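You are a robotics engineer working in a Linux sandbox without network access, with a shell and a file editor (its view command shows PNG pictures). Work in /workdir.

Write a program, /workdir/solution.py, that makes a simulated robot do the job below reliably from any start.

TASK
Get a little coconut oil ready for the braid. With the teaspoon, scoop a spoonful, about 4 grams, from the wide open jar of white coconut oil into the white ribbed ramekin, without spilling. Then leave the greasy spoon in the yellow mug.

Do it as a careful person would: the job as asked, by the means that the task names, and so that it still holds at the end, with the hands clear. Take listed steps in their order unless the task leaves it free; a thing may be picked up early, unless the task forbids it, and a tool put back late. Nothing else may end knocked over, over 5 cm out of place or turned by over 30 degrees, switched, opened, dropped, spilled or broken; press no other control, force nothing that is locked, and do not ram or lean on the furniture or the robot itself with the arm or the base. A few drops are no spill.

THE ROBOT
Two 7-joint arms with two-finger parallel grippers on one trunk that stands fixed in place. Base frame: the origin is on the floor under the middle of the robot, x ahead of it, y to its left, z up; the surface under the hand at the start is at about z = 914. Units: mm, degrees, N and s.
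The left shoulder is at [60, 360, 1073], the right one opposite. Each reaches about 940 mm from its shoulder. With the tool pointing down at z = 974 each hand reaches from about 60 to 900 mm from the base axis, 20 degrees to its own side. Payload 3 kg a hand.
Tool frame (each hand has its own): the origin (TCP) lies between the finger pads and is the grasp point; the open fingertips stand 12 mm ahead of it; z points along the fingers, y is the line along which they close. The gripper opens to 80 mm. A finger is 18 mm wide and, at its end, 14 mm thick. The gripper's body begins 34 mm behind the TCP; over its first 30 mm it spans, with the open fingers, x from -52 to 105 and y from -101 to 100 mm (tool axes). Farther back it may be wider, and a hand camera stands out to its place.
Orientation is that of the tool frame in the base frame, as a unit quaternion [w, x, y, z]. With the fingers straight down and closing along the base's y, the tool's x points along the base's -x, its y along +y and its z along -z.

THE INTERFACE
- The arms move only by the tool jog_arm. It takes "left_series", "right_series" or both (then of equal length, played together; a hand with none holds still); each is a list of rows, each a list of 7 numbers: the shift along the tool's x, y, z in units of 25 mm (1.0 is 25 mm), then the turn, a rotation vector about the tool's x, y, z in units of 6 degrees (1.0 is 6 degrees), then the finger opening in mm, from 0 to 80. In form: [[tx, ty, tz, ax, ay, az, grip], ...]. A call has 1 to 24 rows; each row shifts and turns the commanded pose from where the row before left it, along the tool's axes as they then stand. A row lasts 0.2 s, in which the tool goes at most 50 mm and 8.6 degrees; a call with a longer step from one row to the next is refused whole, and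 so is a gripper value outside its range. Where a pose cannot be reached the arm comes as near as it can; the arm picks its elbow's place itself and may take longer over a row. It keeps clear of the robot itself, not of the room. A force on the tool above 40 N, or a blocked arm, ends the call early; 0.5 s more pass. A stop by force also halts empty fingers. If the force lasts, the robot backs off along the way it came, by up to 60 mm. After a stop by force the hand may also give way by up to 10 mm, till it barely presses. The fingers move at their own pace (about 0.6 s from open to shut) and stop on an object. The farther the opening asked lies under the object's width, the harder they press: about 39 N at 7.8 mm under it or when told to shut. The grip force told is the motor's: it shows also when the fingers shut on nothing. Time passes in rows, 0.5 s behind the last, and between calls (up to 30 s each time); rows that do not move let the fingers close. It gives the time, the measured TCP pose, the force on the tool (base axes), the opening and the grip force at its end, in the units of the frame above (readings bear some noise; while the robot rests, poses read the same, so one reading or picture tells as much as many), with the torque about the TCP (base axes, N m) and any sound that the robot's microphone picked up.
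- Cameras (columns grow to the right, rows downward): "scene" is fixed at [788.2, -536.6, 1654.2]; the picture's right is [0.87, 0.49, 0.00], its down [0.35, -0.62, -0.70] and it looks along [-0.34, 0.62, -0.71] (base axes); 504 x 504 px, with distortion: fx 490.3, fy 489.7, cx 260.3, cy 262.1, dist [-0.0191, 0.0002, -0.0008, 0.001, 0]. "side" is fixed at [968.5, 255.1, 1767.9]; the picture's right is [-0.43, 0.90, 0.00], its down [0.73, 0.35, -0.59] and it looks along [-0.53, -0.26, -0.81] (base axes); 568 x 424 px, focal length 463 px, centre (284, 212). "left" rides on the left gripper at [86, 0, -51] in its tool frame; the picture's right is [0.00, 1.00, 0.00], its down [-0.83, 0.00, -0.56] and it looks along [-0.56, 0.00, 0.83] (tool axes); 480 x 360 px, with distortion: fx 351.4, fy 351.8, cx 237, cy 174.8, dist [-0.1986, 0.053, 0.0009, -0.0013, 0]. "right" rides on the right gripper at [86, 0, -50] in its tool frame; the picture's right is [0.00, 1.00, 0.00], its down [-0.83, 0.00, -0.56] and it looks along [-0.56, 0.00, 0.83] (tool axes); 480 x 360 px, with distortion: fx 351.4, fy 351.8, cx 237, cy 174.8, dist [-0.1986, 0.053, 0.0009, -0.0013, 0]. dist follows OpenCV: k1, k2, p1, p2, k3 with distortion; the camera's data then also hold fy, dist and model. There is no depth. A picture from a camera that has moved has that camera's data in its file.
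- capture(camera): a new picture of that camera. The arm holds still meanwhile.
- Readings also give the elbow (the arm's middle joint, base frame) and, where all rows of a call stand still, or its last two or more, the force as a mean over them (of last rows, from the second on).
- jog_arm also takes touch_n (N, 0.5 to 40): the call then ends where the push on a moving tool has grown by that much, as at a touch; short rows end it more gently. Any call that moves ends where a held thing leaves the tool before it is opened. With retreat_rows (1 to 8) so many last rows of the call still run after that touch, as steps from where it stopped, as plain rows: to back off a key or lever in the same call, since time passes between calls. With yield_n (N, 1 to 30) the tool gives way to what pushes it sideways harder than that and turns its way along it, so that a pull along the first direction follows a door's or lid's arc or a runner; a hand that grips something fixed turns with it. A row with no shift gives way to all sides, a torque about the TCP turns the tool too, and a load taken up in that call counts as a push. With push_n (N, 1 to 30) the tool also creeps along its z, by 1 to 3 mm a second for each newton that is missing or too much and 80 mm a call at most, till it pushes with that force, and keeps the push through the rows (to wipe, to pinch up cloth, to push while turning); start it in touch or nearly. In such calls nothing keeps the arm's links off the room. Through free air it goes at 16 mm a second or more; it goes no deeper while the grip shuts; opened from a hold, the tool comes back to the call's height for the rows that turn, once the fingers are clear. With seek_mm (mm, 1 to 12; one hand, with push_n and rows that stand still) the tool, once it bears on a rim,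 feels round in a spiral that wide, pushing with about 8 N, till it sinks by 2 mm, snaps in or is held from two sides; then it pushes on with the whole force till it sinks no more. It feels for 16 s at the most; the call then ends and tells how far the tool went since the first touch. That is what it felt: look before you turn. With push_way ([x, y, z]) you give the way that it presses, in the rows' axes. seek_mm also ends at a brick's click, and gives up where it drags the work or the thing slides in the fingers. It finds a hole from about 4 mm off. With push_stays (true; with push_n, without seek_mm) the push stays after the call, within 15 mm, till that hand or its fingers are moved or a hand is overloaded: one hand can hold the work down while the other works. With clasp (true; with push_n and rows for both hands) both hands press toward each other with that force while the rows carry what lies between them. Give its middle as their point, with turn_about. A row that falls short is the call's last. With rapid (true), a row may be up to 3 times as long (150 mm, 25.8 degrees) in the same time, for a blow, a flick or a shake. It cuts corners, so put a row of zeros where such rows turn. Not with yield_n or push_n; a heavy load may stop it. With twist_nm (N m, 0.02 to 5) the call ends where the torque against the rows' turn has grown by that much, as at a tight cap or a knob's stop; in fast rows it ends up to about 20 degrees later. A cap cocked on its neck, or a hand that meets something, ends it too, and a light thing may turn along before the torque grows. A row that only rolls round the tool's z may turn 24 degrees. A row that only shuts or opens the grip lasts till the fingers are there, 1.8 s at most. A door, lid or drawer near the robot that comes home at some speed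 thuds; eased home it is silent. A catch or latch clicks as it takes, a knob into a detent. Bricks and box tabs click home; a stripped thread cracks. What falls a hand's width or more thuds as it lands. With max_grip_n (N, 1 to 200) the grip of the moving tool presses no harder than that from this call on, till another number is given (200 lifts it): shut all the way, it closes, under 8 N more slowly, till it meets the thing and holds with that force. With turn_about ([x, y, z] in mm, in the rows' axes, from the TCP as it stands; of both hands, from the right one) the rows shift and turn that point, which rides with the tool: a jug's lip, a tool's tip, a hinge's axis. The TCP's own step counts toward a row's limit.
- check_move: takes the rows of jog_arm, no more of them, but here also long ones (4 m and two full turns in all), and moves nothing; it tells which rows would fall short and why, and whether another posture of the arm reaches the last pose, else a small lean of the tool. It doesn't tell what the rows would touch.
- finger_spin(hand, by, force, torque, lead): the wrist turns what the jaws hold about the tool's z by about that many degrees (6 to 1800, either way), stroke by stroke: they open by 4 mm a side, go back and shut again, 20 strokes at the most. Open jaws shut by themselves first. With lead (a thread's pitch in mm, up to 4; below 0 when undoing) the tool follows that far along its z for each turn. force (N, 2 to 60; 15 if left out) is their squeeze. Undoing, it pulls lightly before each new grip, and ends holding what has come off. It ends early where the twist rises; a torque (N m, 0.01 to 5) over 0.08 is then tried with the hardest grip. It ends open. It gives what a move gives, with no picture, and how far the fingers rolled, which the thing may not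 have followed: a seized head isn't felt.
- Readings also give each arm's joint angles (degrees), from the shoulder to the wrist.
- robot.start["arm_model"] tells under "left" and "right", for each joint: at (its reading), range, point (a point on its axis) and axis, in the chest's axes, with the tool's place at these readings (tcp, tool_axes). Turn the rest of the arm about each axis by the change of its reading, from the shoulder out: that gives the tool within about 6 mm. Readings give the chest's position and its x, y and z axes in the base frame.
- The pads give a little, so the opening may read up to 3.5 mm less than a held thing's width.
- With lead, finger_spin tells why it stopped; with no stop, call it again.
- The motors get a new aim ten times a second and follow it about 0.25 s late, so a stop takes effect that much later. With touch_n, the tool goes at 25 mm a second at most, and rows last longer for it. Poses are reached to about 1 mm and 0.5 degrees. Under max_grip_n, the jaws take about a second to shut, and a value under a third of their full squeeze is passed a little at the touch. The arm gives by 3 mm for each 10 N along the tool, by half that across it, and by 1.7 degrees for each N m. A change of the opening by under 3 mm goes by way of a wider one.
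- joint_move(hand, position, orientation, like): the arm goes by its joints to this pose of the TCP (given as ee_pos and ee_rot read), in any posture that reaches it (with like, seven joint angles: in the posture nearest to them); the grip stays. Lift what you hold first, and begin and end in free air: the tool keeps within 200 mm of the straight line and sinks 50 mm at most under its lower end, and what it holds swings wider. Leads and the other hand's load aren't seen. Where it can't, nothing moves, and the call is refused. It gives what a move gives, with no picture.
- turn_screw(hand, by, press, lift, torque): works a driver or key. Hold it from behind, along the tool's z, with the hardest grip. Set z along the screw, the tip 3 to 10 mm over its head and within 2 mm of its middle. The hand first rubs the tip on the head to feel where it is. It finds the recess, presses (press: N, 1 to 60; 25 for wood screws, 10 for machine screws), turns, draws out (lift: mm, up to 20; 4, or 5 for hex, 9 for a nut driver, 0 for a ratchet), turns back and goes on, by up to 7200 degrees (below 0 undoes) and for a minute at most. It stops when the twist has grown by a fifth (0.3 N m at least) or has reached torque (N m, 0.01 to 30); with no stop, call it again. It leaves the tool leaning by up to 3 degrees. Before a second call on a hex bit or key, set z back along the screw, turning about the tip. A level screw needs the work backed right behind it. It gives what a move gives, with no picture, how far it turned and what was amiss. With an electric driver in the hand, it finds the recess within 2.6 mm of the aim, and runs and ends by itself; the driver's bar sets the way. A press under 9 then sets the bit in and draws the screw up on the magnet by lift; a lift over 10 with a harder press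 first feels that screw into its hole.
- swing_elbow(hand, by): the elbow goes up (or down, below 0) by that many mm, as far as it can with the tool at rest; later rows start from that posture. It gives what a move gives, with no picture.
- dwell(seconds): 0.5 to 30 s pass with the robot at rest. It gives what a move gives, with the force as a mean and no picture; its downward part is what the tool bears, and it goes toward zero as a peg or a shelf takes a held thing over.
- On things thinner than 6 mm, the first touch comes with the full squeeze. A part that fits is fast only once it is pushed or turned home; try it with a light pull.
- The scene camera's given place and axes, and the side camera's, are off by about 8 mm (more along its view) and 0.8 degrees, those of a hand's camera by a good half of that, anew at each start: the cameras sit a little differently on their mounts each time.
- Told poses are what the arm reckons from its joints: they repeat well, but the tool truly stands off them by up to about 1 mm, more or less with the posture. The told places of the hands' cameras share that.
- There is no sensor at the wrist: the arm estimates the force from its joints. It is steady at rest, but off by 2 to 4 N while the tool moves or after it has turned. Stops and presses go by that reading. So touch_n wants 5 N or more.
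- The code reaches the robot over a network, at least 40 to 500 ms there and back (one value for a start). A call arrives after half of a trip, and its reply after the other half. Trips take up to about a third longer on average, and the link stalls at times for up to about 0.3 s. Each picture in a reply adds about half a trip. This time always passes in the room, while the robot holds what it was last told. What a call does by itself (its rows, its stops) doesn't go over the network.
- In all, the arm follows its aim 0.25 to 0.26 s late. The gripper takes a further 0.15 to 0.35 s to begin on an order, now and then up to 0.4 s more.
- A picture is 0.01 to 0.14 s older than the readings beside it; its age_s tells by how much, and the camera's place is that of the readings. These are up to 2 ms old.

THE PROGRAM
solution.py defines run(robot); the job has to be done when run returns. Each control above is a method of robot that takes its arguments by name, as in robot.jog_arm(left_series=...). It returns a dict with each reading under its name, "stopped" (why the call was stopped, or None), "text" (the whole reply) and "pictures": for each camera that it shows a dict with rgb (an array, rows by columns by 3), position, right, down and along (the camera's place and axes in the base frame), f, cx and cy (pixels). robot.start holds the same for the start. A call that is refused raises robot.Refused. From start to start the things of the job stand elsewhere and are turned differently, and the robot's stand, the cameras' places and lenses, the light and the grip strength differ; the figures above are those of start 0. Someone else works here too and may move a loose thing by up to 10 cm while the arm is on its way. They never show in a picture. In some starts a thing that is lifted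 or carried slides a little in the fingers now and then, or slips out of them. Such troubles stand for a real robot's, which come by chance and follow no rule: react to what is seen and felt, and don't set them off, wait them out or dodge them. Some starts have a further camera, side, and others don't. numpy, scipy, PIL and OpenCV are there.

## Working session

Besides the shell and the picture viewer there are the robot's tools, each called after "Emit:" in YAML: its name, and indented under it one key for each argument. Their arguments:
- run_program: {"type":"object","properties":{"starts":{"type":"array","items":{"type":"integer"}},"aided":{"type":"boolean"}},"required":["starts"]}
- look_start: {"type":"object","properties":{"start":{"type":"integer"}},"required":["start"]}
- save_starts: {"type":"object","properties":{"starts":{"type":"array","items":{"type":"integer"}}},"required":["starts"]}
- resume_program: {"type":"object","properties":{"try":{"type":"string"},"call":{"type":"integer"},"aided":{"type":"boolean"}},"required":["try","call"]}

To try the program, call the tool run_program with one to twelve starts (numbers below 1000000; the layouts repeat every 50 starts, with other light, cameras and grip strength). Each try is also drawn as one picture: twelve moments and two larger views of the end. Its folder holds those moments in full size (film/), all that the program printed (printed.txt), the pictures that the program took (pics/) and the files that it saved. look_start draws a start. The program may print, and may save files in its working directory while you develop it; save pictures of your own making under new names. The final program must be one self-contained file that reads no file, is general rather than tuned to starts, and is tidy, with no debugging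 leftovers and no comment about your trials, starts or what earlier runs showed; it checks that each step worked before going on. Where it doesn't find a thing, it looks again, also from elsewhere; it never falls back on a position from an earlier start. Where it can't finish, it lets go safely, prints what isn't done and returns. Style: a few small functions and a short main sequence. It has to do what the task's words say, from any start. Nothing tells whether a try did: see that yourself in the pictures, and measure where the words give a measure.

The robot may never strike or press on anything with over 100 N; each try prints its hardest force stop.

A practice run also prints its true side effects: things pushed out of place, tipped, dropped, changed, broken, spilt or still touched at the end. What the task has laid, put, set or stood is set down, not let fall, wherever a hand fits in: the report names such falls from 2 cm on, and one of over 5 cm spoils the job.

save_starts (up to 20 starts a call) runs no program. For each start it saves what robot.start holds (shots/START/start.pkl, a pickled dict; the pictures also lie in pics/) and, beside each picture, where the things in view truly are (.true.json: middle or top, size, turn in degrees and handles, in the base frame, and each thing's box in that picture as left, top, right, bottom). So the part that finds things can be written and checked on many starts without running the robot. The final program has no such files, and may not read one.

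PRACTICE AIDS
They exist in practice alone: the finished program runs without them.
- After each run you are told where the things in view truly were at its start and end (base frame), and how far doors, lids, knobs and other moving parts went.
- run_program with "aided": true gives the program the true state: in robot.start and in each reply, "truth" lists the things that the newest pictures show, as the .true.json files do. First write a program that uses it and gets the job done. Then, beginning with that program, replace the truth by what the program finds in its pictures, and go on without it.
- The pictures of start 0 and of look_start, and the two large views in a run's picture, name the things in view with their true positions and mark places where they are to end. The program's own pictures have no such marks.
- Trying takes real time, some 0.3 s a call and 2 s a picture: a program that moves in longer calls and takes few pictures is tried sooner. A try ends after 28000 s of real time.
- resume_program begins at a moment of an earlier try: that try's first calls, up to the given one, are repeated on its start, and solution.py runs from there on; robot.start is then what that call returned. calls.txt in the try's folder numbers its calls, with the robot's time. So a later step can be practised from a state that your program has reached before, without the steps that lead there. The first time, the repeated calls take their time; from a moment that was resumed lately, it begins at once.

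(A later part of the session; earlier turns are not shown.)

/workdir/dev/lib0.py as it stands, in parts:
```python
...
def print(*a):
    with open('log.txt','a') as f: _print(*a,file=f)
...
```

```bash
cd /workdir && cat src/a_head.py src/e_job.py src/f_main.py
```

```text
"""Scoop a spoonful of coconut oil from the jar into the ramekin, then leave the spoon in the mug.

Lengths are in mm and angles in degrees. A pose is [x, y, z, heading, pitch, bank]: its x axis
points along the heading, dipped by the pitch, and its z axis down, swung aside by the bank.
"""
from collections import namedtuple
from contextlib import suppress
from itertools import combinations, product

import cv2
import numpy as np
from scipy.ndimage import map_coordinates
from scipy.spatial.transform import Rotation

COUNTER, FAR_REACH = 914.0, 835.0

# A vessel shows as a pale drum (radius ring, from foot up to level), darker within if hollow.
# Its rim has the radius mouth at the height top, and with its handle it fills the radius bulk.
Vessel = namedtuple("Vessel", "name ring foot level hollow mouth top bulk")
JAR = Vessel("jar", 39.3, COUNTER + 3, COUNTER + 57, False, 35.0, COUNTER + 80, 43.0)
RAMEKIN = Vessel("ramekin", 45.0, COUNTER + 10, COUNTER + 44, True, 42.0, COUNTER + 46, 45.0)
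MUG = Vessel("mug", 38.5, COUNTER + 95, COUNTER + 95, True, 37.0, COUNTER + 95, 77.0)
MICROWAVE_TOP = COUNTER + 275

# The teaspoon along its length, bowl last: place, half width, height when it lies face up.
SPOON_PROFILE = np.array([
    (-69, 2.0, 2.0), (-64, 4.4, 2.0), (-50, 4.5, 2.5), (-30, 4.1, 5.5), (-10, 3.3, 10.0), (0, 2.8, 12.0),
    (15, 2.2, 13.5), (23, 2.8, 13.0), (25, 4.2, 12.5), (28, 8.4, 11.8), (32, 11.3, 10.9), (38, 13.4, 10.0),
    (45, 14.5, 9.1), (52, 13.8, 8.7), (58, 11.8, 8.7), (63, 9.4, 8.9), (67, 6.2, 9.0), (70, 1.6, 9.0)])
TIP = np.array([70.0, 0.0, -9.0])
FACE_DOWN = np.array([0, 0, 15, 0, -4, 180])  # adds to the pose of a lying spoon
HANDLE_ON_EDGE = 3.3  # the fingers shut further than this only on a handle that has rolled over
# A spoon that was found rests in a vessel, or on the counter if that is None.
Spoon = namedtuple("Spoon", "match pose vessel")
SPOONFUL, LUMP_RADIUS = 4.0, 11.3  # the grams asked for, and their size as they cling to the spoon

# Balls (x, y, z, radius) that cover the hand, its camera and the last link, in the tool frame.
HAND_BALLS = np.array([(0, y, -55, 24) for y in range(-84, 85, 21)] + [
    (0, -80, -95, 30), (0, 80, -95, 30), (-38, 0, -62, 26), (93, 0, -67, 22), (55, 0, -85, 12),
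    (0, 0, -140, 52), (0, 0, -240, 55)], float)
BOWL = np.array([55.0, 0, 46])  # about where the bowl of the held spoon is, in the tool frame
CAMERA, SIGHT = np.array([86.0, 0, -50]), np.array([-0.5624, 0, 0.8269])
UPPER_ARM, FOREARM = 327.0, 393.0
Posture = namedtuple("Posture", "hand elbow wrist twist bend span")
Frame = namedtuple("Frame", "origin axes")


class Trouble(Exception):
    """The job cannot be carried on."""


class SpoonLost(Exception):
    """The spoon is not in the fingers as it should be, and has to be taken up anew."""


# ---------------------------------------------------------------- handling the spoon

class Cook:
    """Both arms, of which one works at a time, and what they know of the things."""

    def __init__(self, robot):
        self.room = Room()
        self.arms = [Arm(robot, side, self.room) for side in ("left", "right")]
        self.arm = self.spoon = None
        self.jolted = self.greasy = False

    def use(self, arm):
        if arm is not self.arm:
            self.arms[arm.sign > 0].park()
        self.arm = arm
        return arm

    def survey(self):
        """Find all the things, looking again from elsewhere until each one is clearly seen."""
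        counter, views = grid(range(340, 880, 4), range(-440, 580, 4)), []
        orders = (JAR, RAMEKIN, MUG), (RAMEKIN, JAR, MUG)  # either white vessel may pass for the other
        for aside in (0, -90, 90):
            views += self.overlook(self.arms[0], 280 + aside) + self.overlook(self.arms[1], -150 - aside)
            fits = [fit_vessels(views, order, counter[counter[:, 1] < 250]) for order in orders]
            self.room.centres, matches = max(fits, key=lambda fit: np.prod(fit[1]))
            self.room.microwave = microwave_front(views) + 6
            self.spoon = fit_spoon(views, self.room.free_spots(counter, 50))
            if min(matches) > 0.35 and self.spoon.match > 0.43:
                return
        raise Trouble("the spoon, the jar, the ramekin and the mug are not all to be seen")

    def overlook(self, arm, y):
        """Three views of a stretch of the counter, which also serve to align the arm's camera."""
        aims = (500, 180 + 45 * arm.sign, 10), (720, 180, 25), (620, 180 - 45 * arm.sign, 20)
        views = [self.use(arm).look(gazes([x, y, COUNTER], 460, (heading - 10, heading + 10), (slant, slant + 10)))
                 for x, heading, slant in aims]
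        arm.mount = aligned_mount(arm.mount, views, grid(range(500, 780, 6), range(y - 140, y + 160, 6), [COUNTER]))
        for view in views:
            view.set_mount(arm.mount)
        return views

    def locate(self, vessel):
        """Look at the vessel, if need be past the spoon and from farther off, until it is where it was last seen."""
        for distance, aside in 2 * ((160, 0), (200, 65), (200, -65), (320, 110)):
            known = self.room.centres[vessel]
            view = self.arm.look(gazes([*known, vessel.top], distance, aside=aside))
            centre, match = fit_vessel([view], vessel, self.room.free_spots(around(known, 130, 3), 70, vessel))
            if match > 0.42:
                self.room.centres[vessel] = centre
                if np.linalg.norm(centre - known) < 15:
                    return view
        raise Trouble(f"the {vessel.name} is not to be seen")

    def find_spoon(self):
        """Look for the spoon round the hand from several sides, then in the vessels, and at last everywhere."""
        near, self.jolted = self.arm.pose[:2], True
        vessels = sorted(self.room.centres, key=lambda vessel: np.linalg.norm(self.room.centres[vessel] - near))
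        if not any(self.sees_spoon_near(near, heading) for heading in (180, 260, 100)):
            if not any(map(self.sees_spoon_in, vessels)):
                self.survey()

    def sees_spoon_near(self, near, heading):
        """Whether a look from afar, and then one from close by, shows the spoon on the counter."""
        with suppress(Trouble):
            for distance, reach, spread in ((360, 260, 45), (220, 90, 180)):
                options = gazes([*near, COUNTER], distance, range(heading - spread, heading + spread, 15), (10, 25, 40))
                view = self.easiest({arm: options for arm in self.arms}).look(options)
                self.spoon = fit_spoon([view], self.room.free_spots(around(near, reach, 3), 50))
                near = self.spoon.pose[:2]
            turned = refit_spoon(view, self.spoon.pose + FACE_DOWN)
            if turned.match > self.spoon.match + 0.07:
                self.spoon = turned
            return self.spoon.match > 0.6 and self.room.gap(spoon_balls(self.spoon.pose), tight=True) > -10
        return False

    def sees_spoon_in(self, vessel):
        view, centre = self.locate(vessel), self.room.centres[vessel]
        self.spoon = fit_propped(view, vessel, centre)
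        outlined = self.spoon.match > (0.42 if vessel.hollow else 0.3)
        return outlined or vessel is MUG and mug_holds_something(view, centre)

    def easiest(self, options):
        """Turn to the arm that has the easiest option."""
        return self.use(min(self.arms, key=lambda arm: arm.least_effort(options[arm]) + 20 * (arm is not self.arm)))

    def strokes(self, hold, vessel, path):
        """The ways to lead the spoon's tip along a path in a vessel; banked or steeper ones reach farther."""
        ahead, height, pitch = np.transpose(path)
        for heading, bank, steeper in product(np.arange(0.0, 360, 10), range(-24, 25, 8), (0, 10, 20)):
            tips = np.c_[self.room.centres[vessel] + np.outer(ahead, direction(heading)[:2]), COUNTER + height]
            spoons = pose_with(TIP, tips, heading, np.maximum(pitch, pitch.min() + steeper), bank)
            yield 10 * abs(bank) + 7 * steeper, hold.hand(spoons), (heading, bank, steeper)

    def worker(self):
        """The arm that does the work at the three vessels most easily."""
        def effort(arm):
            return 100 * arm.sign + sum(min(1000, arm.least_effort(self.strokes(WORK_HOLD, vessel, path)))
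                                        for vessel, path in ((JAR, SCOOP), (RAMEKIN, WIPE), (MUG, STOW)))
        return min(self.arms, key=effort)

    def grasps(self, worker):
        """The ways to take hold of the spoon where it is."""
        spoon, options = self.spoon, []
        askew = self.jolted and not spoon.vessel and not face_down(spoon.pose)
        for along, lean, turn in product((-12, -30, -45, -58), (35, 18, 0), (0, 180)):
            height = place(spoon.pose, spoon_line(along))[2] - COUNTER
            room_below = (height - 1 - 9 * np.sin(np.radians(lean))) / np.cos(np.radians(lean))
            hold = Hold(along, max(4, 12 - room_below), lean, turn)
            hand = hold.hand(spoon.pose)
            if self.room.gap(finger_balls(hand, 24), tight=True) > -3:
                cost = 0 if worker and self.is_wanted(hold) else 200 - 3 * along
                options.append((cost + 550 * askew, [raised(hand, 100), hand], hold))
                if askew:
                    options.append((cost, [raised(hand, 100), hand, self.on_handle_end(hold)], hold))
        return options

    def is_wanted(self, hold):
        """Whether this is the hold for the work or, if the spoon lies face down, for turning it over."""
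        wanted = TURNING_HOLD if face_down(self.spoon.pose) else WORK_HOLD
        return not self.spoon.vessel and hold._replace(depth=wanted.depth) == wanted

    def grasp(self, arm, options):
        """Close the fingers on the spoon, checking on the way down that it is still there."""
        arm.opening = 60.0
        (_, hand, *press), hold = arm.approach(options)
        self.spoon.pose[3] = hand[3] - hold.turn
        self.check_spoon()
        arm.opening = 24.0
        arm.follow([raised(hold.hand(self.spoon.pose), 20)], step=25)
        self.check_spoon()
        if press:
            self.press_level(hold)
        arm.feel_down_to(hold.hand(self.spoon.pose))
        arm.hold = hold
        arm.set_fingers(0, max_grip_n=200)
        if arm.spoon_on_edge and not self.spoon.vessel:
            raise SpoonLost
        arm.follow([raised(arm.pose, 20)])

    def check_spoon(self):
        if not self.spoon.vessel:
            self.spoon = refit_spoon(self.arm.view(), self.spoon.pose)
            if self.spoon.match < 0.5:
                raise SpoonLost

    def on_handle_end(self, hold):
        return pose_with([-9, 0, 12], place(self.spoon.pose, spoon_line(-62)), *hold.hand(self.spoon.pose)[3:])

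    def press_level(self, hold):
        """Press on the end of the handle, for a spoon that lies askew would roll over between the pads."""
        arm, end = self.arm, self.on_handle_end(hold)
        arm.set_fingers(0)
        arm.follow([raised(end, 28), raised(end, 8)], step=15)
        arm.feel_down_to(raised(end, -2))
        arm.opening, self.jolted = 24.0, False
        arm.follow([raised(end, 28), raised(hold.hand(self.spoon.pose), 20)])
        self.check_spoon()

    def drags(self):
        """The ways to slide the lying spoon to open counter under the shut fingers."""
        shifts = self.room.ways_out(self.spoon.pose)[:5]
        for shift, along, heading, pitch in product(shifts, (-62, -25, 12, 48), range(0, 360, 20), (0, -20, -40)):
            hand = pose_with([9 * np.sign(pitch), 0, 12], place(self.spoon.pose, spoon_line(along)), heading, pitch)
            way = np.linspace(hand, hand + np.pad(shift, (0, 4)), 5)
            fingers = np.vstack([finger_balls(raised(pose, 20), 0) for pose in way])
            if self.room.gap(fingers, tight=True) > 0:
                cost = np.linalg.norm(shift) - 2 * pitch - 10 * min(self.room.gap(fingers), 10) + 150 * (along > 25)
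                yield cost, [raised(hand, 110), *way], None

    def drag_clear(self):
        """Slide the spoon out from where the hand has no room to grip it; False if that cannot be done."""
        options = list(self.drags())
        with suppress(Trouble):
            arm = self.easiest({arm: options for arm in self.arms})
            (_, start, *_, end), _ = arm.approach(options)
            arm.set_fingers(0)
            arm.feel_down_to(raised(start, -2))
            arm.follow([end], step=8, push_n=5, push_way=(-arm.tool.axes[2]).tolist())
            arm.follow([raised(end, 110)])
            arm.opening = 80.0
            return True
        return False

    def free_places(self, worker):
        """Poses for the spoon on the open counter, with a cost that is low if the worker can take it well there."""
        for x, y, heading in product((540, 600), range(-40, 281, 40), range(0, 360, 30)):
            spoon = np.array([x, y, COUNTER, heading, 0, 0])
            if self.room.gap(spoon_balls(raised(spoon, 45))) > 35:
                way = sum(np.linalg.norm(spoon[:2] - end[:2]) for end in (self.arm.pose, self.room.centres[JAR]))
                yield min(worker.effort([WORK_HOLD.hand(spoon)]), 300) + 0.1 * way, spoon

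    def lay_down(self, worker):
        arm, options = self.arm, []
        for cost, spoon in self.free_places(worker):
            spoon += FACE_DOWN * face_down(self.spoon.pose)
            options.append((cost, [raised(arm.hold.hand(spoon), 20), arm.hold.hand(spoon)], spoon))
        poses, spoon = arm.approach(options)
        arm.feel_down_to(poses[1])
        arm.release()
        self.spoon = self.spoon._replace(pose=spoon)

    def turn_over(self):
        """Stand the spoon on its tip past upright, then lower the handle, which pivots in a light grip."""
        arm, options = self.arm, []
        rise, pitch = np.transpose([(6, 68), (-9, 68), (-9, 55), (-9, 40), (-7, 20), (-1, 4)])
        for cost, spoon in self.free_places(arm):
            spoons = pose_with(TIP, place(spoon, TIP) + np.outer(rise, [0, 0, 1]), spoon[3], pitch)
            options.append((cost, arm.hold._replace(turn=180, lean=-2 * pitch).hand(spoons), None))
        poses, _ = arm.approach(options)
        arm.follow(poses[1:], step=6, turn=4, max_grip_n=5)
        arm.release()

    def take_spoon(self):
        """Get the spoon into the working hand, by way of the counter if it lies awkwardly."""
        worker = self.worker()
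        for _ in range(10):
            if self.arm.hold:
                return
            options = {arm: self.grasps(arm is worker) for arm in self.arms}
            hemmed_in = min(arm.least_effort(options[arm]) for arm in self.arms) > 500
            if hemmed_in and not self.spoon.vessel and self.drag_clear():
                self.find_spoon()
                continue
            arm = self.easiest(options)
            self.grasp(arm, options[arm])
            if self.spoon.vessel:
                arm.follow([raised(arm.pose, 80)], step=2)  # slowly, so that no oil comes along
                self.lay_down(worker)
                self.find_spoon()
            elif arm is not worker or not self.is_wanted(arm.hold):
                self.lay_down(worker)
            elif face_down(self.spoon.pose):
                self.turn_over()
                self.find_spoon()
        raise Trouble("the spoon cannot be taken up")

    def persist(self, step):
        """Do the step, and begin it anew whenever the spoon gets away."""
        for attempt in range(15):
            try:
                if attempt:
                    self.find_spoon()
                return step(self)
            except SpoonLost:
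                self.arm.release()
        raise Trouble("the spoon keeps getting away")

    def check_hold(self):
        """See how the spoon sits in the fingers by now, and give that view."""
        arm = self.arm
        view = arm.view(hide_spoon=False)
        hold, match = fit_hold(view, arm.pose, arm.hold)
        if match > 0.45 and not arm.spoon_on_edge:
            arm.hold = hold
        return view

    def require_hold(self, slide, tilt, level):
        """Lay the spoon down, to be taken up anew, if it has slid or tilted too far or is not level as asked."""
        arm, hold = self.arm, self.arm.hold
        shifted = hold.along - WORK_HOLD.along > slide or abs(hold.lean - WORK_HOLD.lean) > tilt
        if shifted or level and arm.spoon_on_edge:
            arm.hold = hold._replace(lean=min(hold.lean, WORK_HOLD.lean))  # the counter pushes a drooping bowl up
            self.lay_down(arm)
            raise SpoonLost

    def carry_to(self, vessel):
        self.locate(vessel)
        self.check_hold()

    def weigh_load(self):
        """The grams of oil on the spoon, by the size of the lump."""
        if self.arm.spoon_on_edge:
            return 0
        view = self.check_hold()
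        spoon = self.arm.hold.spoon(self.arm.pose)
        return SPOONFUL * (fit_oval(view, np.r_[place(spoon, [58, 0, -7]), spoon[3:]], 23) / LUMP_RADIUS) ** 1.2

    def sees_dollop(self):
        """Whether a spoonful shows in the ramekin, as seen past either side of the spoon."""
        self.locate(RAMEKIN)
        floor = np.r_[self.room.centres[RAMEKIN], COUNTER + 8, 0, 0, 0]
        views = (self.arm.look(gazes(floor[:3], 200, slants=(slant, 20), aside=aside))
                 for slant, aside in product((5, 12), (-60, 60)))
        return any(0.9 < fit_oval(view, floor, 32) / LUMP_RADIUS < 1.3 for view in views)

    def stroke(self, vessel, path, pace):
        """Lead the spoon's tip along the path, by pace in each row; where that fails, back out and give False."""
        arm = self.arm
        poses, _ = arm.approach(self.strokes(arm.hold, vessel, path))
        way = np.r_[0, np.cumsum(np.linalg.norm(np.diff(path, axis=0)[:, :2], axis=1))]
        marks = np.arange(pace, way[-1] + pace, pace)
        done = arm.follow(np.transpose([np.interp(marks, way, column) for column in poses.T]))
        if not done:
            arm.follow([raised(arm.pose, 70)], step=5)
        return done


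# ---------------------------------------------------------------- the job

# The path of the spoon's tip in each vessel: ahead of its middle, above the counter, spoon's pitch.
SCOOP = [(-3, 96, 52), (-3, 58, 56), (9, 29, 56), (22, 24, 55), (33, 29, 48), (33, 45, 35), (31, 60, 24),
         (28, 76, 15), (22, 98, 15)]
WIPE = [(24, 66, 20), (27, 20, 40), (27, 5.5, 40), (10, 4.5, 52), (-15, 4, 70), (-15, 26, 70), (-3, 30, 70),
        (-3, 40, 70), (8, 56, 45), (24, 66, 20)]
STOW = [(5, 120, 65), (26, 11, 62)]
WORK_HOLD, TURNING_HOLD = Hold(along=-12, depth=8, lean=35), Hold(along=-45, depth=4, lean=35)


def scoop(cook):
    """Dip until the spoon carries a spoonful, and give its grams. A brisker stroke brings up more."""
    pace, load, unseen = 5.1, 0, 0
    for attempt in range(8):
        cook.carry_to(JAR)
        if not load:
            cook.require_hold(slide=9, tilt=15, level=True)
        cook.greasy, load = True, 0
        if cook.stroke(JAR, SCOOP, pace):
            cook.arm.robot.dwell(seconds=4)  # what drips falls back into the jar
            load = cook.weigh_load()
            unseen += not load  # a load that stays unseen will show in the ramekin
            if abs(load - SPOONFUL) < 0.5 + 0.1 * attempt or unseen > 1:
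                return load
            if load:
                pace = np.clip(pace + 0.5 * (SPOONFUL - load), 3.5, 6.5)
    raise Trouble("the spoon does not bring up a spoonful")


def wipe(cook):
    """Wipe the spoon on the ramekin's floor, more firmly each time; True if its lump was seen to come off there."""
    loaded = False
    for press in (0, 1.5, 3):
        cook.locate(RAMEKIN)
        loaded |= cook.weigh_load() > 0
        if cook.stroke(RAMEKIN, np.subtract(WIPE, (0, press, 0)), 2.2) and not cook.weigh_load():
            return loaded
    return False


def serve_oil(cook):
    cook.take_spoon()
    if cook.greasy and cook.sees_dollop():
        return
    for _ in range(3):
        load = scoop(cook)
        print(f"The spoon carries about {load:.1f} g of oil.")
        if wipe(cook) or cook.sees_dollop():
            return
        if not load:  # under a coat of oil, the spoon's back may have passed for its face
            cook.spoon.pose[:] += FACE_DOWN
            cook.lay_down(cook.arm)
            cook.take_spoon()
    raise Trouble("no oil arrives in the ramekin")


def lower_into_mug(cook):
    for _ in range(3):
        cook.carry_to(MUG)
        cook.require_hold(slide=20, tilt=20, level=False)
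        short = 0.6 * (cook.arm.hold.along - WORK_HOLD.along)  # keeps the hand off the rim if the spoon has slid
        if cook.stroke(MUG, np.add(STOW, (0, short, 0)), 12):
            cook.arm.release()
            return
    raise Trouble("the spoon does not go into the mug")


def stow_spoon(cook):
    if cook.spoon.vessel is not MUG:
        cook.take_spoon()
        lower_into_mug(cook)
        if not cook.sees_spoon_in(MUG):
            raise SpoonLost


def let_go(cook):
    """Put the spoon away, if it is still in hand, in the tidiest way that works."""
    for way in (lambda: lower_into_mug(cook), lambda: cook.lay_down(cook.arm), cook.arm.set_down):
        if cook.arm.hold:
            with suppress(Trouble, SpoonLost, cook.arm.robot.Refused):
                way()


def run(robot):
    cook = Cook(robot)
    to_do = {serve_oil: "a spoonful of oil in the ramekin", stow_spoon: "the spoon in the mug"}
    try:
        cook.survey()
        for step in list(to_do):
            cook.persist(step)
            print(f"Done: {to_do.pop(step)}.")
    except (Trouble, robot.Refused) as trouble:
        print(f"Not done: {' and '.join(to_do.values())} ({trouble}).")
        let_go(cook)
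    cook.arm.park()
```

```bash
cd /workdir && python - <<'E'
import cv2, numpy as np
d='runs/064_start918936/pics/'
n=['040','041','049','052','053','064','067','068','078','082','083','094']
im=[cv2.putText(cv2.imread(d+k+'_right.png'),k,(5,20),0,0.7,(255,0,255),2) for k in n]
cv2.imwrite('tmp/m.png',np.vstack([np.hstack(im[i:i+3]) for i in range(0,12,3)]))
E
```

```text
(no output)
```

View /workdir/tmp/m.png

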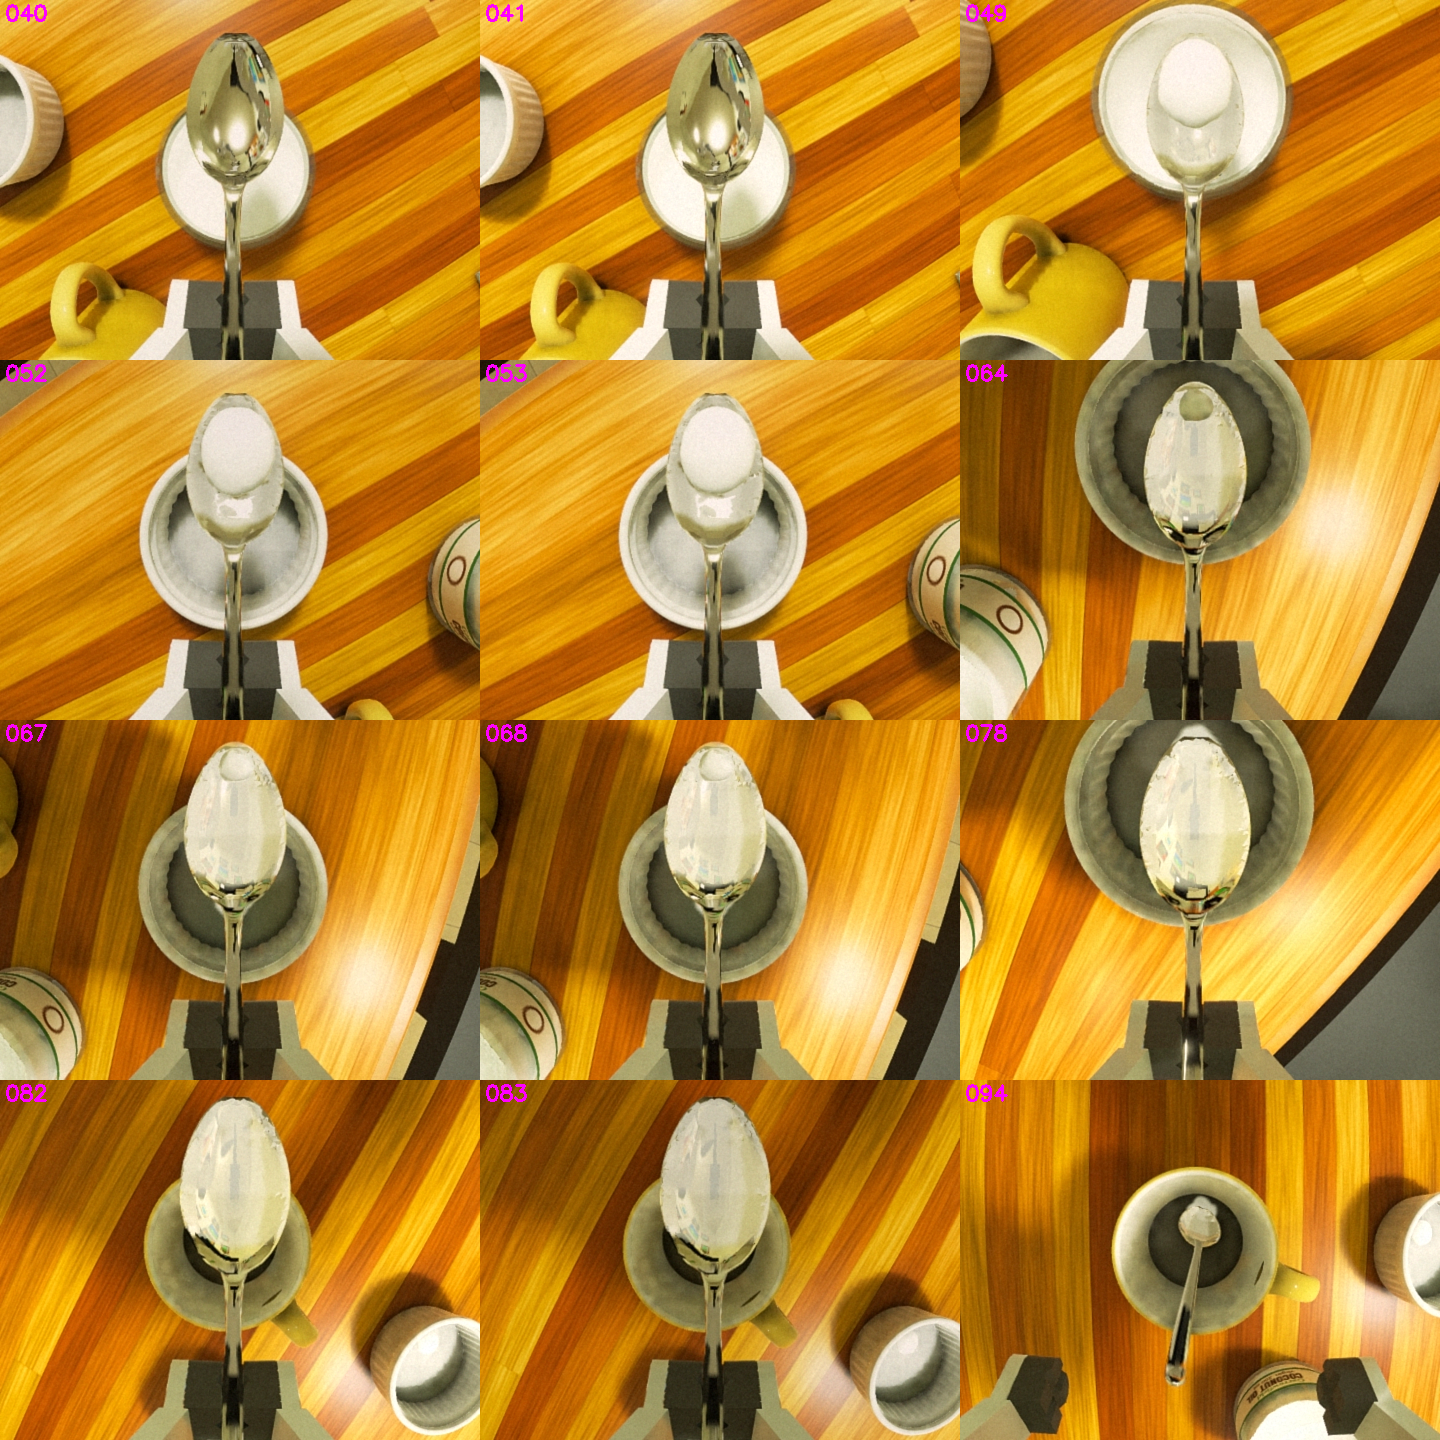

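```bash
cd /workdir && python - <<'E'
import cv2, numpy as np
d='runs/064_start918936/'
def z(p,x0,y0,w,h):
    im=cv2.imread(d+p); print(im.shape)
    return cv2.putText(cv2.resize(im[y0:y0+h,x0:x0+w],(480,480),interpolation=cv2.INTER_CUBIC),p,(5,20),0,0.6,(255,0,255),2)
a=[z('pics/094_right.png',170,80,140,140),z('pics/078_right.png',150,0,170,170),z('pics/082_right.png',350,230,130,130),
   z('film/07_117s.png',100,260,130,130),z('film/09_145s.png',100,260,130,130),z('film/11_182s.png',80,270,220,220)]
cv2.imwrite('tmp/m.png',np.vstack([np.hstack(a[:3]),np.hstack(a[3:])]))
E
cat src/c_arm.py | sed -n 1,224p; cat dev/resume.py; cat dev/build.sh
```

```text
(360, 480, 3)
(360, 480, 3)
(360, 480, 3)
(400, 640, 3)
(400, 640, 3)
(400, 640, 3)
# ---------------------------------------------------------------- moving

class Arm:
    def __init__(self, robot, side, room):
        self.robot, self.side, self.room = robot, side, room
        self.sign = 1 if side == "left" else -1
        self.state = robot.start
        self.shoulder = np.add(self.state["chest position"], self.state["arm_model"][side]["point"][0])
        self.opening, self.hold = 80.0, None
        self.mount = camera_mount(self.state["pictures"][side], self.tool, self.read("width"))

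    def read(self, name):
        return np.array(self.state[f"{self.side}_{name}"], float)

    @property
    def rotation(self):
        return Rotation.from_quat(np.roll(self.read("ee_rot"), -1))

    @property
    def tool(self):
        return Frame(self.read("ee_pos"), self.rotation.as_matrix())

    @property
    def spoon_on_edge(self):
        return self.read("width") < HANDLE_ON_EDGE

    def unwound(self, pose, twist):
        """The pose's heading, counted so that turning toward it keeps the last joint in its range."""
        x, y = self.shoulder[:2] - pose[:2]
        heading = np.degrees(np.arctan2(y, x)) % 360 + self.sign * (twist - 45)
        return heading + wrap(pose[3] - heading)

    @property
    def pose(self):
        angles = Rotation.from_matrix(self.tool.axes * [1, -1, -1]).as_euler("ZXY", degrees=True)
        pose = np.r_[self.read("ee_pos"), angles[[0, 2, 1]]]
        pose[3] = self.unwound(pose, self.read("joint angles")[6] + 45)
        return pose

    def posture(self, poses):
        """How the arm would stand for each of the poses, with its elbow up."""
        poses = np.atleast_2d(poses)
        x, y, z = np.moveaxis(axes(poses), -1, 0)
        flange, elbow = poses[:, :3] - 207 * z, self.shoulder
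        for _ in range(3):
            offset = unit(np.cross(z, np.cross(elbow - flange, z)))
            wrist = flange + 88 * offset
            span = np.linalg.norm(wrist - self.shoulder, axis=1, keepdims=True)
            out = (wrist - self.shoulder) / span
            ahead = np.minimum((UPPER_ARM ** 2 - FOREARM ** 2 + span ** 2) / (2 * span), UPPER_ARM)
            up = np.sqrt(UPPER_ARM ** 2 - ahead ** 2) * unit([0, 0, 1] - out * out[:, 2:])
            elbow = self.shoulder + ahead * out + up
        hand = np.c_[np.vstack(place(poses, HAND_BALLS[:, :3])), np.tile(HAND_BALLS[:, 3], len(poses))]
        twist = np.degrees(np.arctan2(np.sum(offset * y, 1), np.sum(offset * x, 1)))
        bend = np.degrees(np.arccos(np.sum(unit(wrist - elbow) * z, 1)))
        return Posture(hand, elbow, wrist, wrap(self.sign * twist + 45), bend, span[:, 0])

    def tips(self, pose, with_spoon=True):
        """Balls that cover the fingers and the spoon in them."""
        balls = finger_balls(pose, max(self.opening, self.read("width")))
        return np.vstack([balls, spoon_balls(self.hold.spoon(pose))]) if self.hold and with_spoon else balls

    def view(self, hide_spoon=True):
        picture = self.robot.capture(camera=self.side)["pictures"][self.side]
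        return View(picture, self.tool, self.mount, self.tips(self.pose, hide_spoon))

    def route(self, goal):
        """The lowest clear way to the goal, bent toward the shoulder where it would overstretch the arm."""
        start = self.pose
        span = max(690, *self.posture([start, goal]).span)
        margin = np.clip(self.gap([start, goal]), 4, 12)
        for floor in np.arange(min(start[2], goal[2]), 1360, 20):
            up, over = (raised(pose, max(floor - pose[2], 0)) for pose in (start, goal))
            across = np.array(in_steps([up, over], 32, 7.9))
            excess = np.maximum(self.posture(across).span - span, 0)
            across[:, :2] += 1.1 * excess[:, None] * unit(self.shoulder[:2] - across[:, :2])
            if self.gap(across) >= margin:
                break
        return [up] * int(up[2] > start[2]) + list(across) + [goal] * int(over[2] > goal[2])

    def gap(self, poses):
        posture = self.posture(poses)
        forearm = forearm_balls(posture.elbow, posture.wrist)
        return self.room.gap(np.vstack([posture.hand, forearm, *map(self.tips, poses)]))

    def rows(self, way):
        point, rotation, rows = self.read("ee_pos"), self.rotation, []
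        for pose in way:
            aim = Rotation.from_matrix(axes(pose))
            shift = rotation.inv().apply(pose[:3] - point) / 25
            turn = (rotation.inv() * aim).as_rotvec(degrees=True) / 6
            rows.append(np.r_[shift, turn, self.opening].tolist())
            point, rotation = pose[:3], aim
        return rows

    def reaches(self, poses):
        route = self.route(poses[0])
        rows = self.rows([*route[:-1:len(route) // 12 + 1], *poses])
        return f"{self.side} hand would fall short" not in self.robot.check_move(**{f"{self.side}_series": rows})

    def effort(self, poses):
        """How near the poses bring the arm to things and to its limits; infinite if too near."""
        posture = self.posture(poses)
        hand, forearm = self.room.gap(posture.hand), self.room.gap(forearm_balls(posture.elbow, posture.wrist))
        span, twist, bend = posture.span.max(), np.abs(posture.twist).max(), posture.bend.min()
        if min(hand, forearm) < 2 or span > 722 or twist > 155 or bend < 30:
            return np.inf
        return np.maximum([20 - hand, 70 - forearm, span - 670, twist - 120, 55 - bend], 0) @ [6, 2, 2, 2, 2]

    def least_effort(self, options):
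        return min((cost + self.effort(poses) for cost, poses, _ in options), default=np.inf)

    def choose(self, options):
        """The easiest of the (cost, poses, label) options that the arm can do, as (poses, label)."""
        ranked, heading = [], self.pose[3]
        for cost, poses, label in options:
            poses = np.array(poses, float)
            poses[:, 3] += self.unwound(poses[0], self.posture(poses[0]).twist[0]) - poses[0, 3]
            ranked.append((cost + self.effort(poses) + 0.3 * abs(poses[0, 3] - heading), poses, label))
        for cost, poses, label in sorted(ranked, key=lambda option: option[0])[:16]:
            if np.isfinite(cost) and self.reaches(poses):
                return poses, label
        return None, None

    def keep_elbow_up(self):
        """The elbow drifts aside as the hand moves; raise it before a far-reaching forearm meets the microwave."""
        upright, elbow = self.posture(self.pose), self.read("elbow")
        drifted = elbow[0] > 210 and elbow[1] < upright.elbow[0, 1] - 20
        if drifted and self.room.gap(forearm_balls(elbow, upright.wrist)) < 90:
            self.state = self.robot.swing_elbow(hand=self.side, by=100)

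    def play(self, rows, **limits):
        """Run the rows; False if the arm was stopped."""
        for part in np.array_split(rows, (len(rows) + 23) // 24):
            self.keep_elbow_up()
            self.state = self.robot.jog_arm(**{f"{self.side}_series": part.tolist()}, **limits)
            if self.hold and (self.read("width") < 1.5 or "left the tool" in (self.state["stopped"] or "")):
                raise SpoonLost
            if self.state["stopped"]:
                return False
        return True

    def follow(self, poses, step=35, turn=8, **limits):
        """Go through the poses; True if the last one was reached."""
        free = self.play(self.rows(in_steps([self.pose, *poses], step, turn)), **limits)
        return free and np.linalg.norm(self.pose[:3] - poses[-1][:3]) < 5

    def travel(self, goal):
        return self.follow(self.route(goal), step=16 if self.hold else 35)

    def park(self):
        self.travel(np.array([330.0, 400 * self.sign, 1300, 180, 0, 0]))

    def approach(self, options):
        """Go to the start of the easiest option, if need be by way of an easy posture: (poses, label)."""
        options = list(options)
        for _ in range(2):
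            poses, label = self.choose(options)
            if poses is not None and self.travel(poses[0]):
                return poses, label
            self.travel(np.array([540.0, 120 * self.sign, 1080, 180, -10, 0]))
        raise Trouble(f"the {self.side} arm cannot reach its work")

    def look(self, options):
        self.approach(options)
        return self.view()

    def set_fingers(self, opening, **limits):
        self.opening = float(opening)
        self.play([[0, 0, 0, 0, 0, 0, self.opening]], **limits)

    def feel_down_to(self, pose):
        self.follow([pose], step=4, touch_n=6)

    def set_down(self):
        """Lower the spoon until it touches whatever is below, and leave it there."""
        self.hold = None
        self.feel_down_to(raised(self.pose, COUNTER + 20 - self.pose[2]))
        self.release()

    def release(self):
        """Open the fingers a little and draw them off what they held."""
        self.hold = None
        self.set_fingers(15)
        back = np.r_[place(self.pose, [0, 0, -25]), self.pose[3:]]
        self.follow([back, raised(back, 50)], step=15)
        self.opening = 80.0


class Room:
    """Where the things stand."""

    def __init__(self):
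        self.centres = {}
        self.microwave = -250.0  # until its front is seen, the hands keep off the whole right end

    def free_spots(self, spots, distance, but=None):
        """Those of the spots that keep the distance from the middle of each vessel but the named one."""
        for vessel, centre in self.centres.items():
            if vessel is not but:
                spots = spots[np.linalg.norm(spots - centre, axis=1) > distance]
        return spots

    def ways_out(self, spoon):
        """The shifts that take a lying spoon to open counter, short ones that pass everything first."""
        balls = spoon_balls(raised(spoon, 30))

        def cost(shift):
            swept = np.vstack(np.linspace(balls, balls + np.pad(shift, (0, 2)), 16)[1:])
            return np.linalg.norm(shift) - 30 * min(self.gap(swept, tight=True), 4)

        goals = self.free_spots(grid(range(420, 781, 40), np.arange(self.microwave + 130, 400, 40)), 170)
        return sorted((shift for shift in goals - spoon[:2] if np.linalg.norm(shift) > 50), key=cost)

    def gap(self, balls, tight=False):
        """The least room between the balls and the vessels, the microwave or the counter."""
        x, y, z, radius = balls.T
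        beside = [(np.maximum(y - self.microwave, 410 - x), MICROWAVE_TOP)]
        for vessel, at in self.centres.items():
            beside.append((np.hypot(x - at[0], y - at[1]) - (vessel.ring + 2 if tight else vessel.bulk), vessel.top))
        gaps = [np.hypot(np.maximum(side, 0), np.maximum(z - top, 0)) for side, top in beside]
        return (np.min([*gaps, z - COUNTER + 8], axis=0) - radius).min()


import pickle as _pk
def resumed(robot,d,call):
    D=[e for e in _pk.load(open(f'/workdir/runs/{d}/data.pkl','rb')) if e['n']<=call]
    S0=_pk.load(open('/workdir/shots/0/start.pkl','rb'))
    robot.start={**S0,**robot.start,'pictures':S0['pictures']}
    cook=Cook(robot)
    for a in cook.arms: a.mount=Frame(*[e for e in D if e['side']==a.side][-1]['mount'])
    e=D[-1]; cook.arm=cook.arms[e['side']=='right']; cook.room.centres={v:e['centres'][v.name] for v in (JAR,RAMEKIN,MUG)}; cook.room.microwave=-345
    cook.spoon=Spoon(1,np.zeros(6),None)
    if e['hold']: cook.arm.hold=Hold(*e['hold'][:4]); cook.arm.opening=0.; cook.check_hold()
    return cook
#!/bin/bash
cd /workdir; if [ "$1" = final ]; then cat src/*.py > solution.py; else cat src/*.py dev/peek.py dev/dbg1.py > solution.py; fi
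```

View /workdir/tmp/m.png

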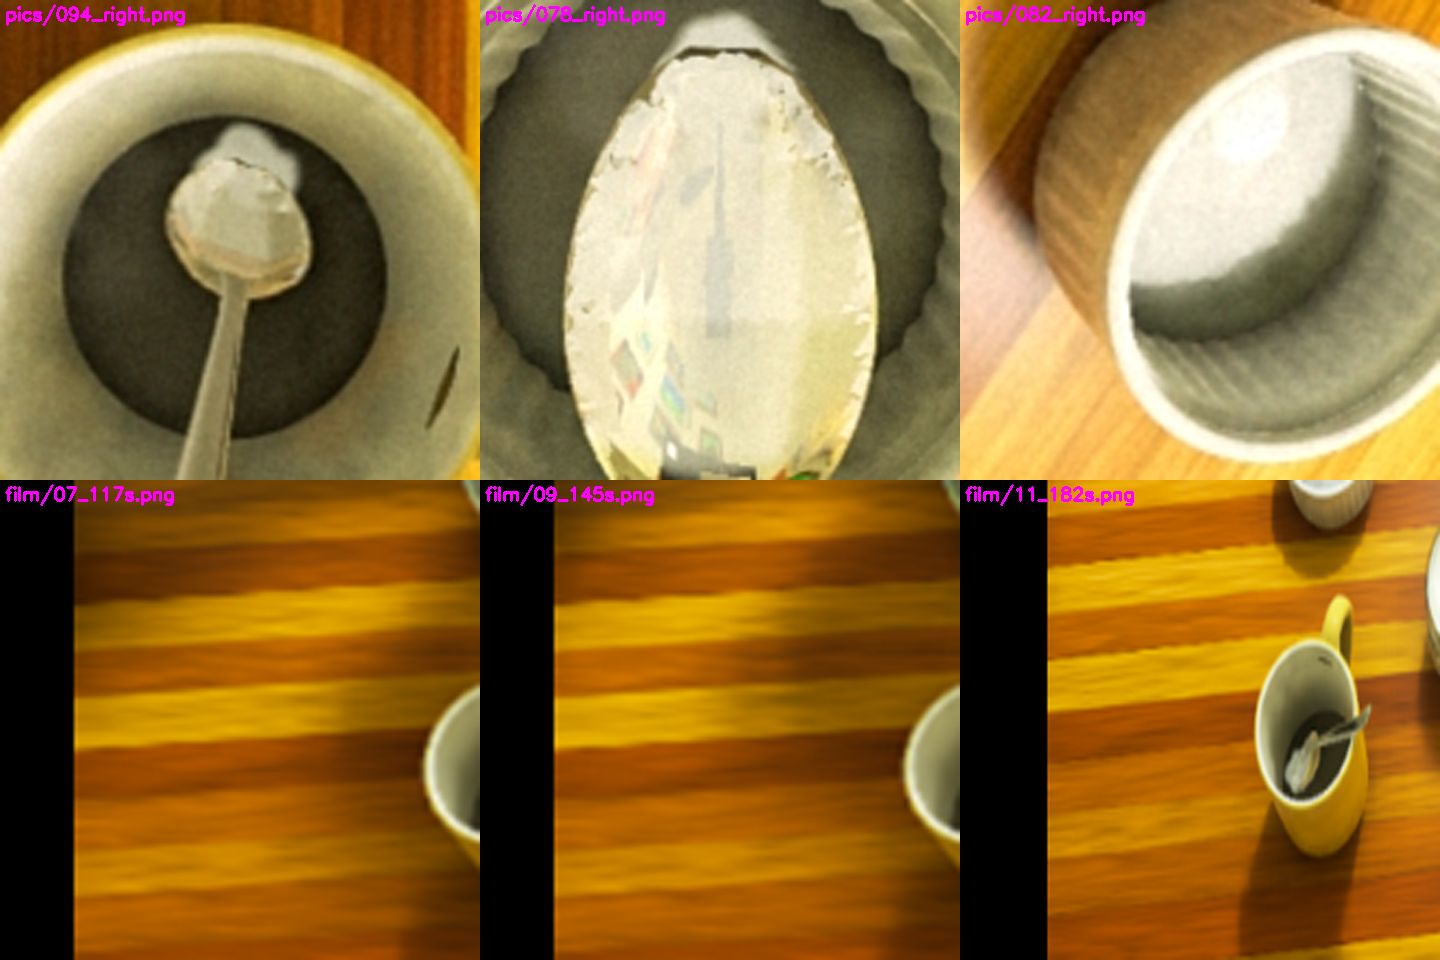

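```bash
cd /workdir && sed -n '/^def fit_oval/,/^def [a-z_]*(/p' src/d_see.py; cat dev/ez.py dev/ends.py; cat dev/peek.py dev/dbg1.py; python - <<'E'
import glob
for d in sorted(glob.glob('runs/0[456]*_start*')):
    L=[l.split() for l in open(d+'/calls.txt')]
    t=[float(l[1]) for l in L]; k=[l[3] for l in L]
    n=0;i=1
    while i<len(L)-4:
        if all(k[i+j]=='jog_arm' and t[i+j]-t[i+j-1]>4.2 for j in range(4)) and k[i+4]=='capture': n+=1;i+=4
        i+=1
    if n>1: print(d,n)
E
```

```text
def fit_oval(view, pose, reach):
    """The mean radius of a smooth oval that lies flat within reach of the pose, or 0 if none shows."""
    outward = direction(np.arange(0, 360, 10))

    def score(ovals):
        middle, size = np.insert(ovals[:, None, :2], 2, 0, -1), np.insert(ovals[:, None, 2:], 2, 1, -1)
        normal = 2 * view.pixel_size(pose[:3]) * unit(outward / size)

        def change(share, way):
            ring = middle + share * size * outward
            shades = [view.sample(view.blue, place(pose, ring + k * way)) for k in (-1, 0, 1)]
            return np.abs(np.diff(shades, axis=0)).sum(0)

        across, rest = change(1, normal), change(1, np.cross(normal, [0, 0, 1])) + 0.5 * change(0.55, normal)
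        edge = (across - rest) / (across + rest + 0.04)
        x, y, length, width = ovals.T
        likely = (width > 5) & (np.abs(length / width - 1.1) < 0.4) & (np.hypot(x, y) + length < reach)
        return likely * (seen_mean(edge) + seen_mean(edge[:, outward[:, 0] < 0])) / 2

    x, y, stretch, width = grid(*[np.linspace(12 - reach, reach - 12, 15)] * 2, (0.85, 1, 1.15, 1.3), range(6, 17)).T
    oval, match = best_fit(score, np.c_[x, y, stretch * width, width], (0.6,) * 4)
    return np.sqrt(oval[2] * oval[3]) * (match > 0.38)


def microwave_front(views):
"""the ramekin at the end: scene view enlarged, and the program's last hand picture that shows its floor"""
import sys,glob,cv2,json,os,numpy as np
sys.path.insert(0,'dev')
from montage import montage
def dish(k):
    for f in glob.glob(f'shots/{k%50}/pics/*.true.json'):
        for t in json.load(open(f))['things']:
            if t['name']=='oil dish': return np.array(t['centre'])
def px(c,p):
    d=p-c['position']; z=d@c['along']; return np.array([c['cx']+c['f']*(d@c['right'])/z,c['cy']+c['f']*(d@c['down'])/z]),z
ims=[];lab=[]
for d in sorted(sum((glob.glob(f'runs/{a}*') for a in sys.argv[1:]),[])):
    k=int(d.split('start')[1]); c=json.load(open(d+'/pics/000_scene.json')); h,w=cv2.imread(d+'/pics/000_scene.png').shape[:2]
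    im=cv2.imread(sorted(glob.glob(d+'/film/11_*.png'))[-1]); s=min(im.shape[0]/h,im.shape[1]/w)
    u,z=px(c,dish(k)); u=(u-[w/2,h/2])*s+[im.shape[1]/2,im.shape[0]/2]; r=int(62*c['f']*s/z)
    ims.append(cv2.resize(cv2.getRectSubPix(im,(2*r,2*r),tuple(map(float,u))),(220,220),interpolation=cv2.INTER_CUBIC)); lab.append(str(k))
cv2.imwrite('tmp/m.png',montage(ims,5,220,220,lab))
import sys,glob,cv2
sys.path.insert(0,'dev')
from montage import montage
ds=sorted(sum((glob.glob(f'runs/{a}*') for a in sys.argv[1:]),[]))
ims=[cv2.imread(sorted(glob.glob(d+'/film/11_*.png'))[-1]) for d in ds]
print(ims[0].shape)
ims=[im[:,(im.shape[1]-im.shape[0])//2:][:,:im.shape[0]][im.shape[0]//4:] for im in ims]
cv2.imwrite('tmp/e.png',montage(ims,4,500,375,[d[5:] for d in ds]))
_stow=stow_spoon
def stow_spoon(cook):
    _stow(cook)
    cook.locate(RAMEKIN); c=cook.room.centres
    with suppress(Trouble): cook.arm.look(gazes([*c[RAMEKIN],COUNTER+12],190,slants=(36,)))
    cook.arm.look(gazes([*(c[JAR]+c[RAMEKIN]+c[MUG])/3,COUNTER],380))

import json, pickle, traceback, time as _time
_print=print
def _fmt(v):
    if isinstance(v,np.ndarray): return np.round(v,1).tolist()
    if isinstance(v,(float,np.floating)): return round(float(v),2)
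    if isinstance(v,Vessel): return v.name
    if isinstance(v,Arm): return v.side
    if isinstance(v,tuple): return tuple(_fmt(x) for x in v)
    if isinstance(v,list): return f'[{len(v)}]'
    if isinstance(v,(str,int,bool,np.bool_,type(None))): return v
    return type(v).__name__
def log(*a):
    with open('log.txt','a') as f: _print(*[v if isinstance(v,list) else _fmt(v) for v in a],file=f)
DATA=[]; SPY=[None]; TAG=['start']
class Spy:
    def __init__(s,robot):
        s._r=robot; s.start=robot.start; s.Refused=robot.Refused; s.truth={}; s.n=0; s.t=0; s._note(robot.start); SPY[0]=s
    def _note(s,r):
        for t in r.get('truth',[]):
            o=s.truth.get(t['name'])
            if o and t['name'] not in('teaspoon','hair lock') and 'centre' in t and np.abs(np.subtract(o['centre'],t['centre'])).max()>2: log('MOVED',t['name'],o['centre'],t['centre'])
            s.truth[t['name']]=t
    def __getattr__(s,name):
        def call(**kw):
            r=getattr(s._r,name)(**kw); s._note(r); s.n+=1
            side='left' if 'left_series' in kw else 'right'
            if name=='jog_arm':
                s.t=r['time_s']
                q=r[side+'_ee_rot']; e=Rotation.from_quat([*q[1:],q[0]]).as_euler('ZYX',degrees=True)
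                log('   ',s.n,side[0],r['time_s'],len(kw[side+'_series']),[round(v) for v in r[side+'_ee_pos']],[round(v) for v in e[:2]],'w',r[side+'_width'],'F',[round(v) for v in r[side+'_wrist_force']],'e',round(r[side+'_elbow'][1]),'q',[round(v) for v in r[side+'_joint angles']])
                if r['stopped']: log('STOP',s.n,r['stopped'][:110])
                for k in r:
                    if 'sound' in k or 'heard' in k: log('SOUND',k,str(r[k]))
            elif name=='swing_elbow': log('    swing',s.n,r['time_s'],r[kw['hand']+'_elbow'],r[kw['hand']+'_ee_pos'],r['stopped'],r['text'][:90].replace('\n',' '))
            elif name=='check_move':
                if 'fall short' in r['text']: log('  check',s.n,r['text'][:160])
            return r
        return call
    def centre(s,v):
        t=s.truth.get({'jar':'coconut oil jar','ramekin':'oil dish','mug':'mug'}[v.name])
        if not t: return np.zeros(2)
        c=np.array(t['centre'][:2])
        return c-18.5*direction(float(t['yaw']))[:2] if v.name=='mug' else c
    def spoon(s):
        t=s.truth.get('teaspoon'); return t and f"true {t['centre']} yaw {t['yaw']} tilt {t.get('tilt')}"
def _wrap(name,after):
    f=globals()[name]
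    def g(*a,**k):
        r=f(*a,**k); after(r,*a,**k); return r
    globals()[name]=g
_wrap('fit_vessel',lambda r,views,v,g: log(' vessel',v,r[0],'match',r[1],'err',r[0]-SPY[0].centre(v)))
_wrap('fit_spoon',lambda r,*a,**k: log(' spoon',r,'mid',place(r.pose,[0,0,-7]),SPY[0].spoon()))
_wrap('fit_propped',lambda r,*a,**k: log(' propped',r,'mid',place(r.pose,[0,0,-7]),SPY[0].spoon()))
LAST=[None]
_wrap('best_fit',lambda r,*a: LAST.__setitem__(0,r))
_wrap('fit_oval',lambda r,*a: log(' lump',r,LAST[0]))
_wrap('refit_spoon',lambda r,*a,**k: log(' refit',r.match,r.pose,SPY[0].spoon()))
_wrap('aligned_mount',lambda r,m,*a: log(' align',np.round(Rotation.from_matrix(r.axes@m.axes.T).as_rotvec(degrees=True),2).tolist(),r.origin))
_wrap('fit_hold',lambda r,view,hand,hold: log(' hold',r[0][:3],'match',r[1],'mid',place(r[0].spoon(hand),[0,0,-7]),r[0].spoon(hand)[3:],SPY[0].spoon()))
def _trace(owner,name):
    f=getattr(owner,name) if owner else globals()[name]
    def g(*a,**k):
        log('>',name,*[_fmt(v) for v in a[1:]],'call',SPY[0].n); TAG.append(name+''.join('_'+v.name for v in a if isinstance(v,Vessel)))
        try: return f(*a,**k)
        finally: TAG.pop()
    setattr(owner,name,g) if owner else globals().update({name:g})
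for _n in 'survey locate find_spoon grasp lay_down check_hold press_level turn_over drag_clear serve_oil stow_spoon scoop wipe weigh let_go sees_dollop sees_spoon_in'.split():
    if hasattr(Cook,_n): _trace(Cook,_n)
    elif _n in globals(): _trace(None,_n)
_view=Arm.view
def _rec(a,pic,tag): DATA.append(dict(tag=tag,n=SPY[0].n,side=a.side,pic=pic,pos=a.read('ee_pos'),rot=a.read('ee_rot'),width=a.read('width'),truth=dict(SPY[0].truth),hold=a.hold and tuple(a.hold),mount=tuple(a.mount),centres={v.name:c for v,c in a.room.centres.items()}))
def _v(a,*p,**k):
    v=_view(a,*p,**k); _rec(a,v.lens,TAG[-1]); return v
Arm.view=_v
_init=Arm.__init__
def _i(a,*p): _init(a,*p); _rec(a,a.state['pictures'][a.side],'start')
Arm.__init__=_i
_choose=Arm.choose
def _c(a,o):
    r=_choose(a,o)
    if r[0] is None or r[1] is not None: log(' chose',a,r[1],'effort',r[0] is not None and a.effort(r[0]))
    return r
Arm.choose=_c
_run=run
def run(robot):
    try: _run(Spy(robot))
    except Exception: log(traceback.format_exc()); raise
    finally: log('END',SPY[0].t,SPY[0].spoon()); pickle.dump(DATA,open('data.pkl','wb'))
runs/044_start24 2
runs/048_start20 3
runs/064_start918936 2
```

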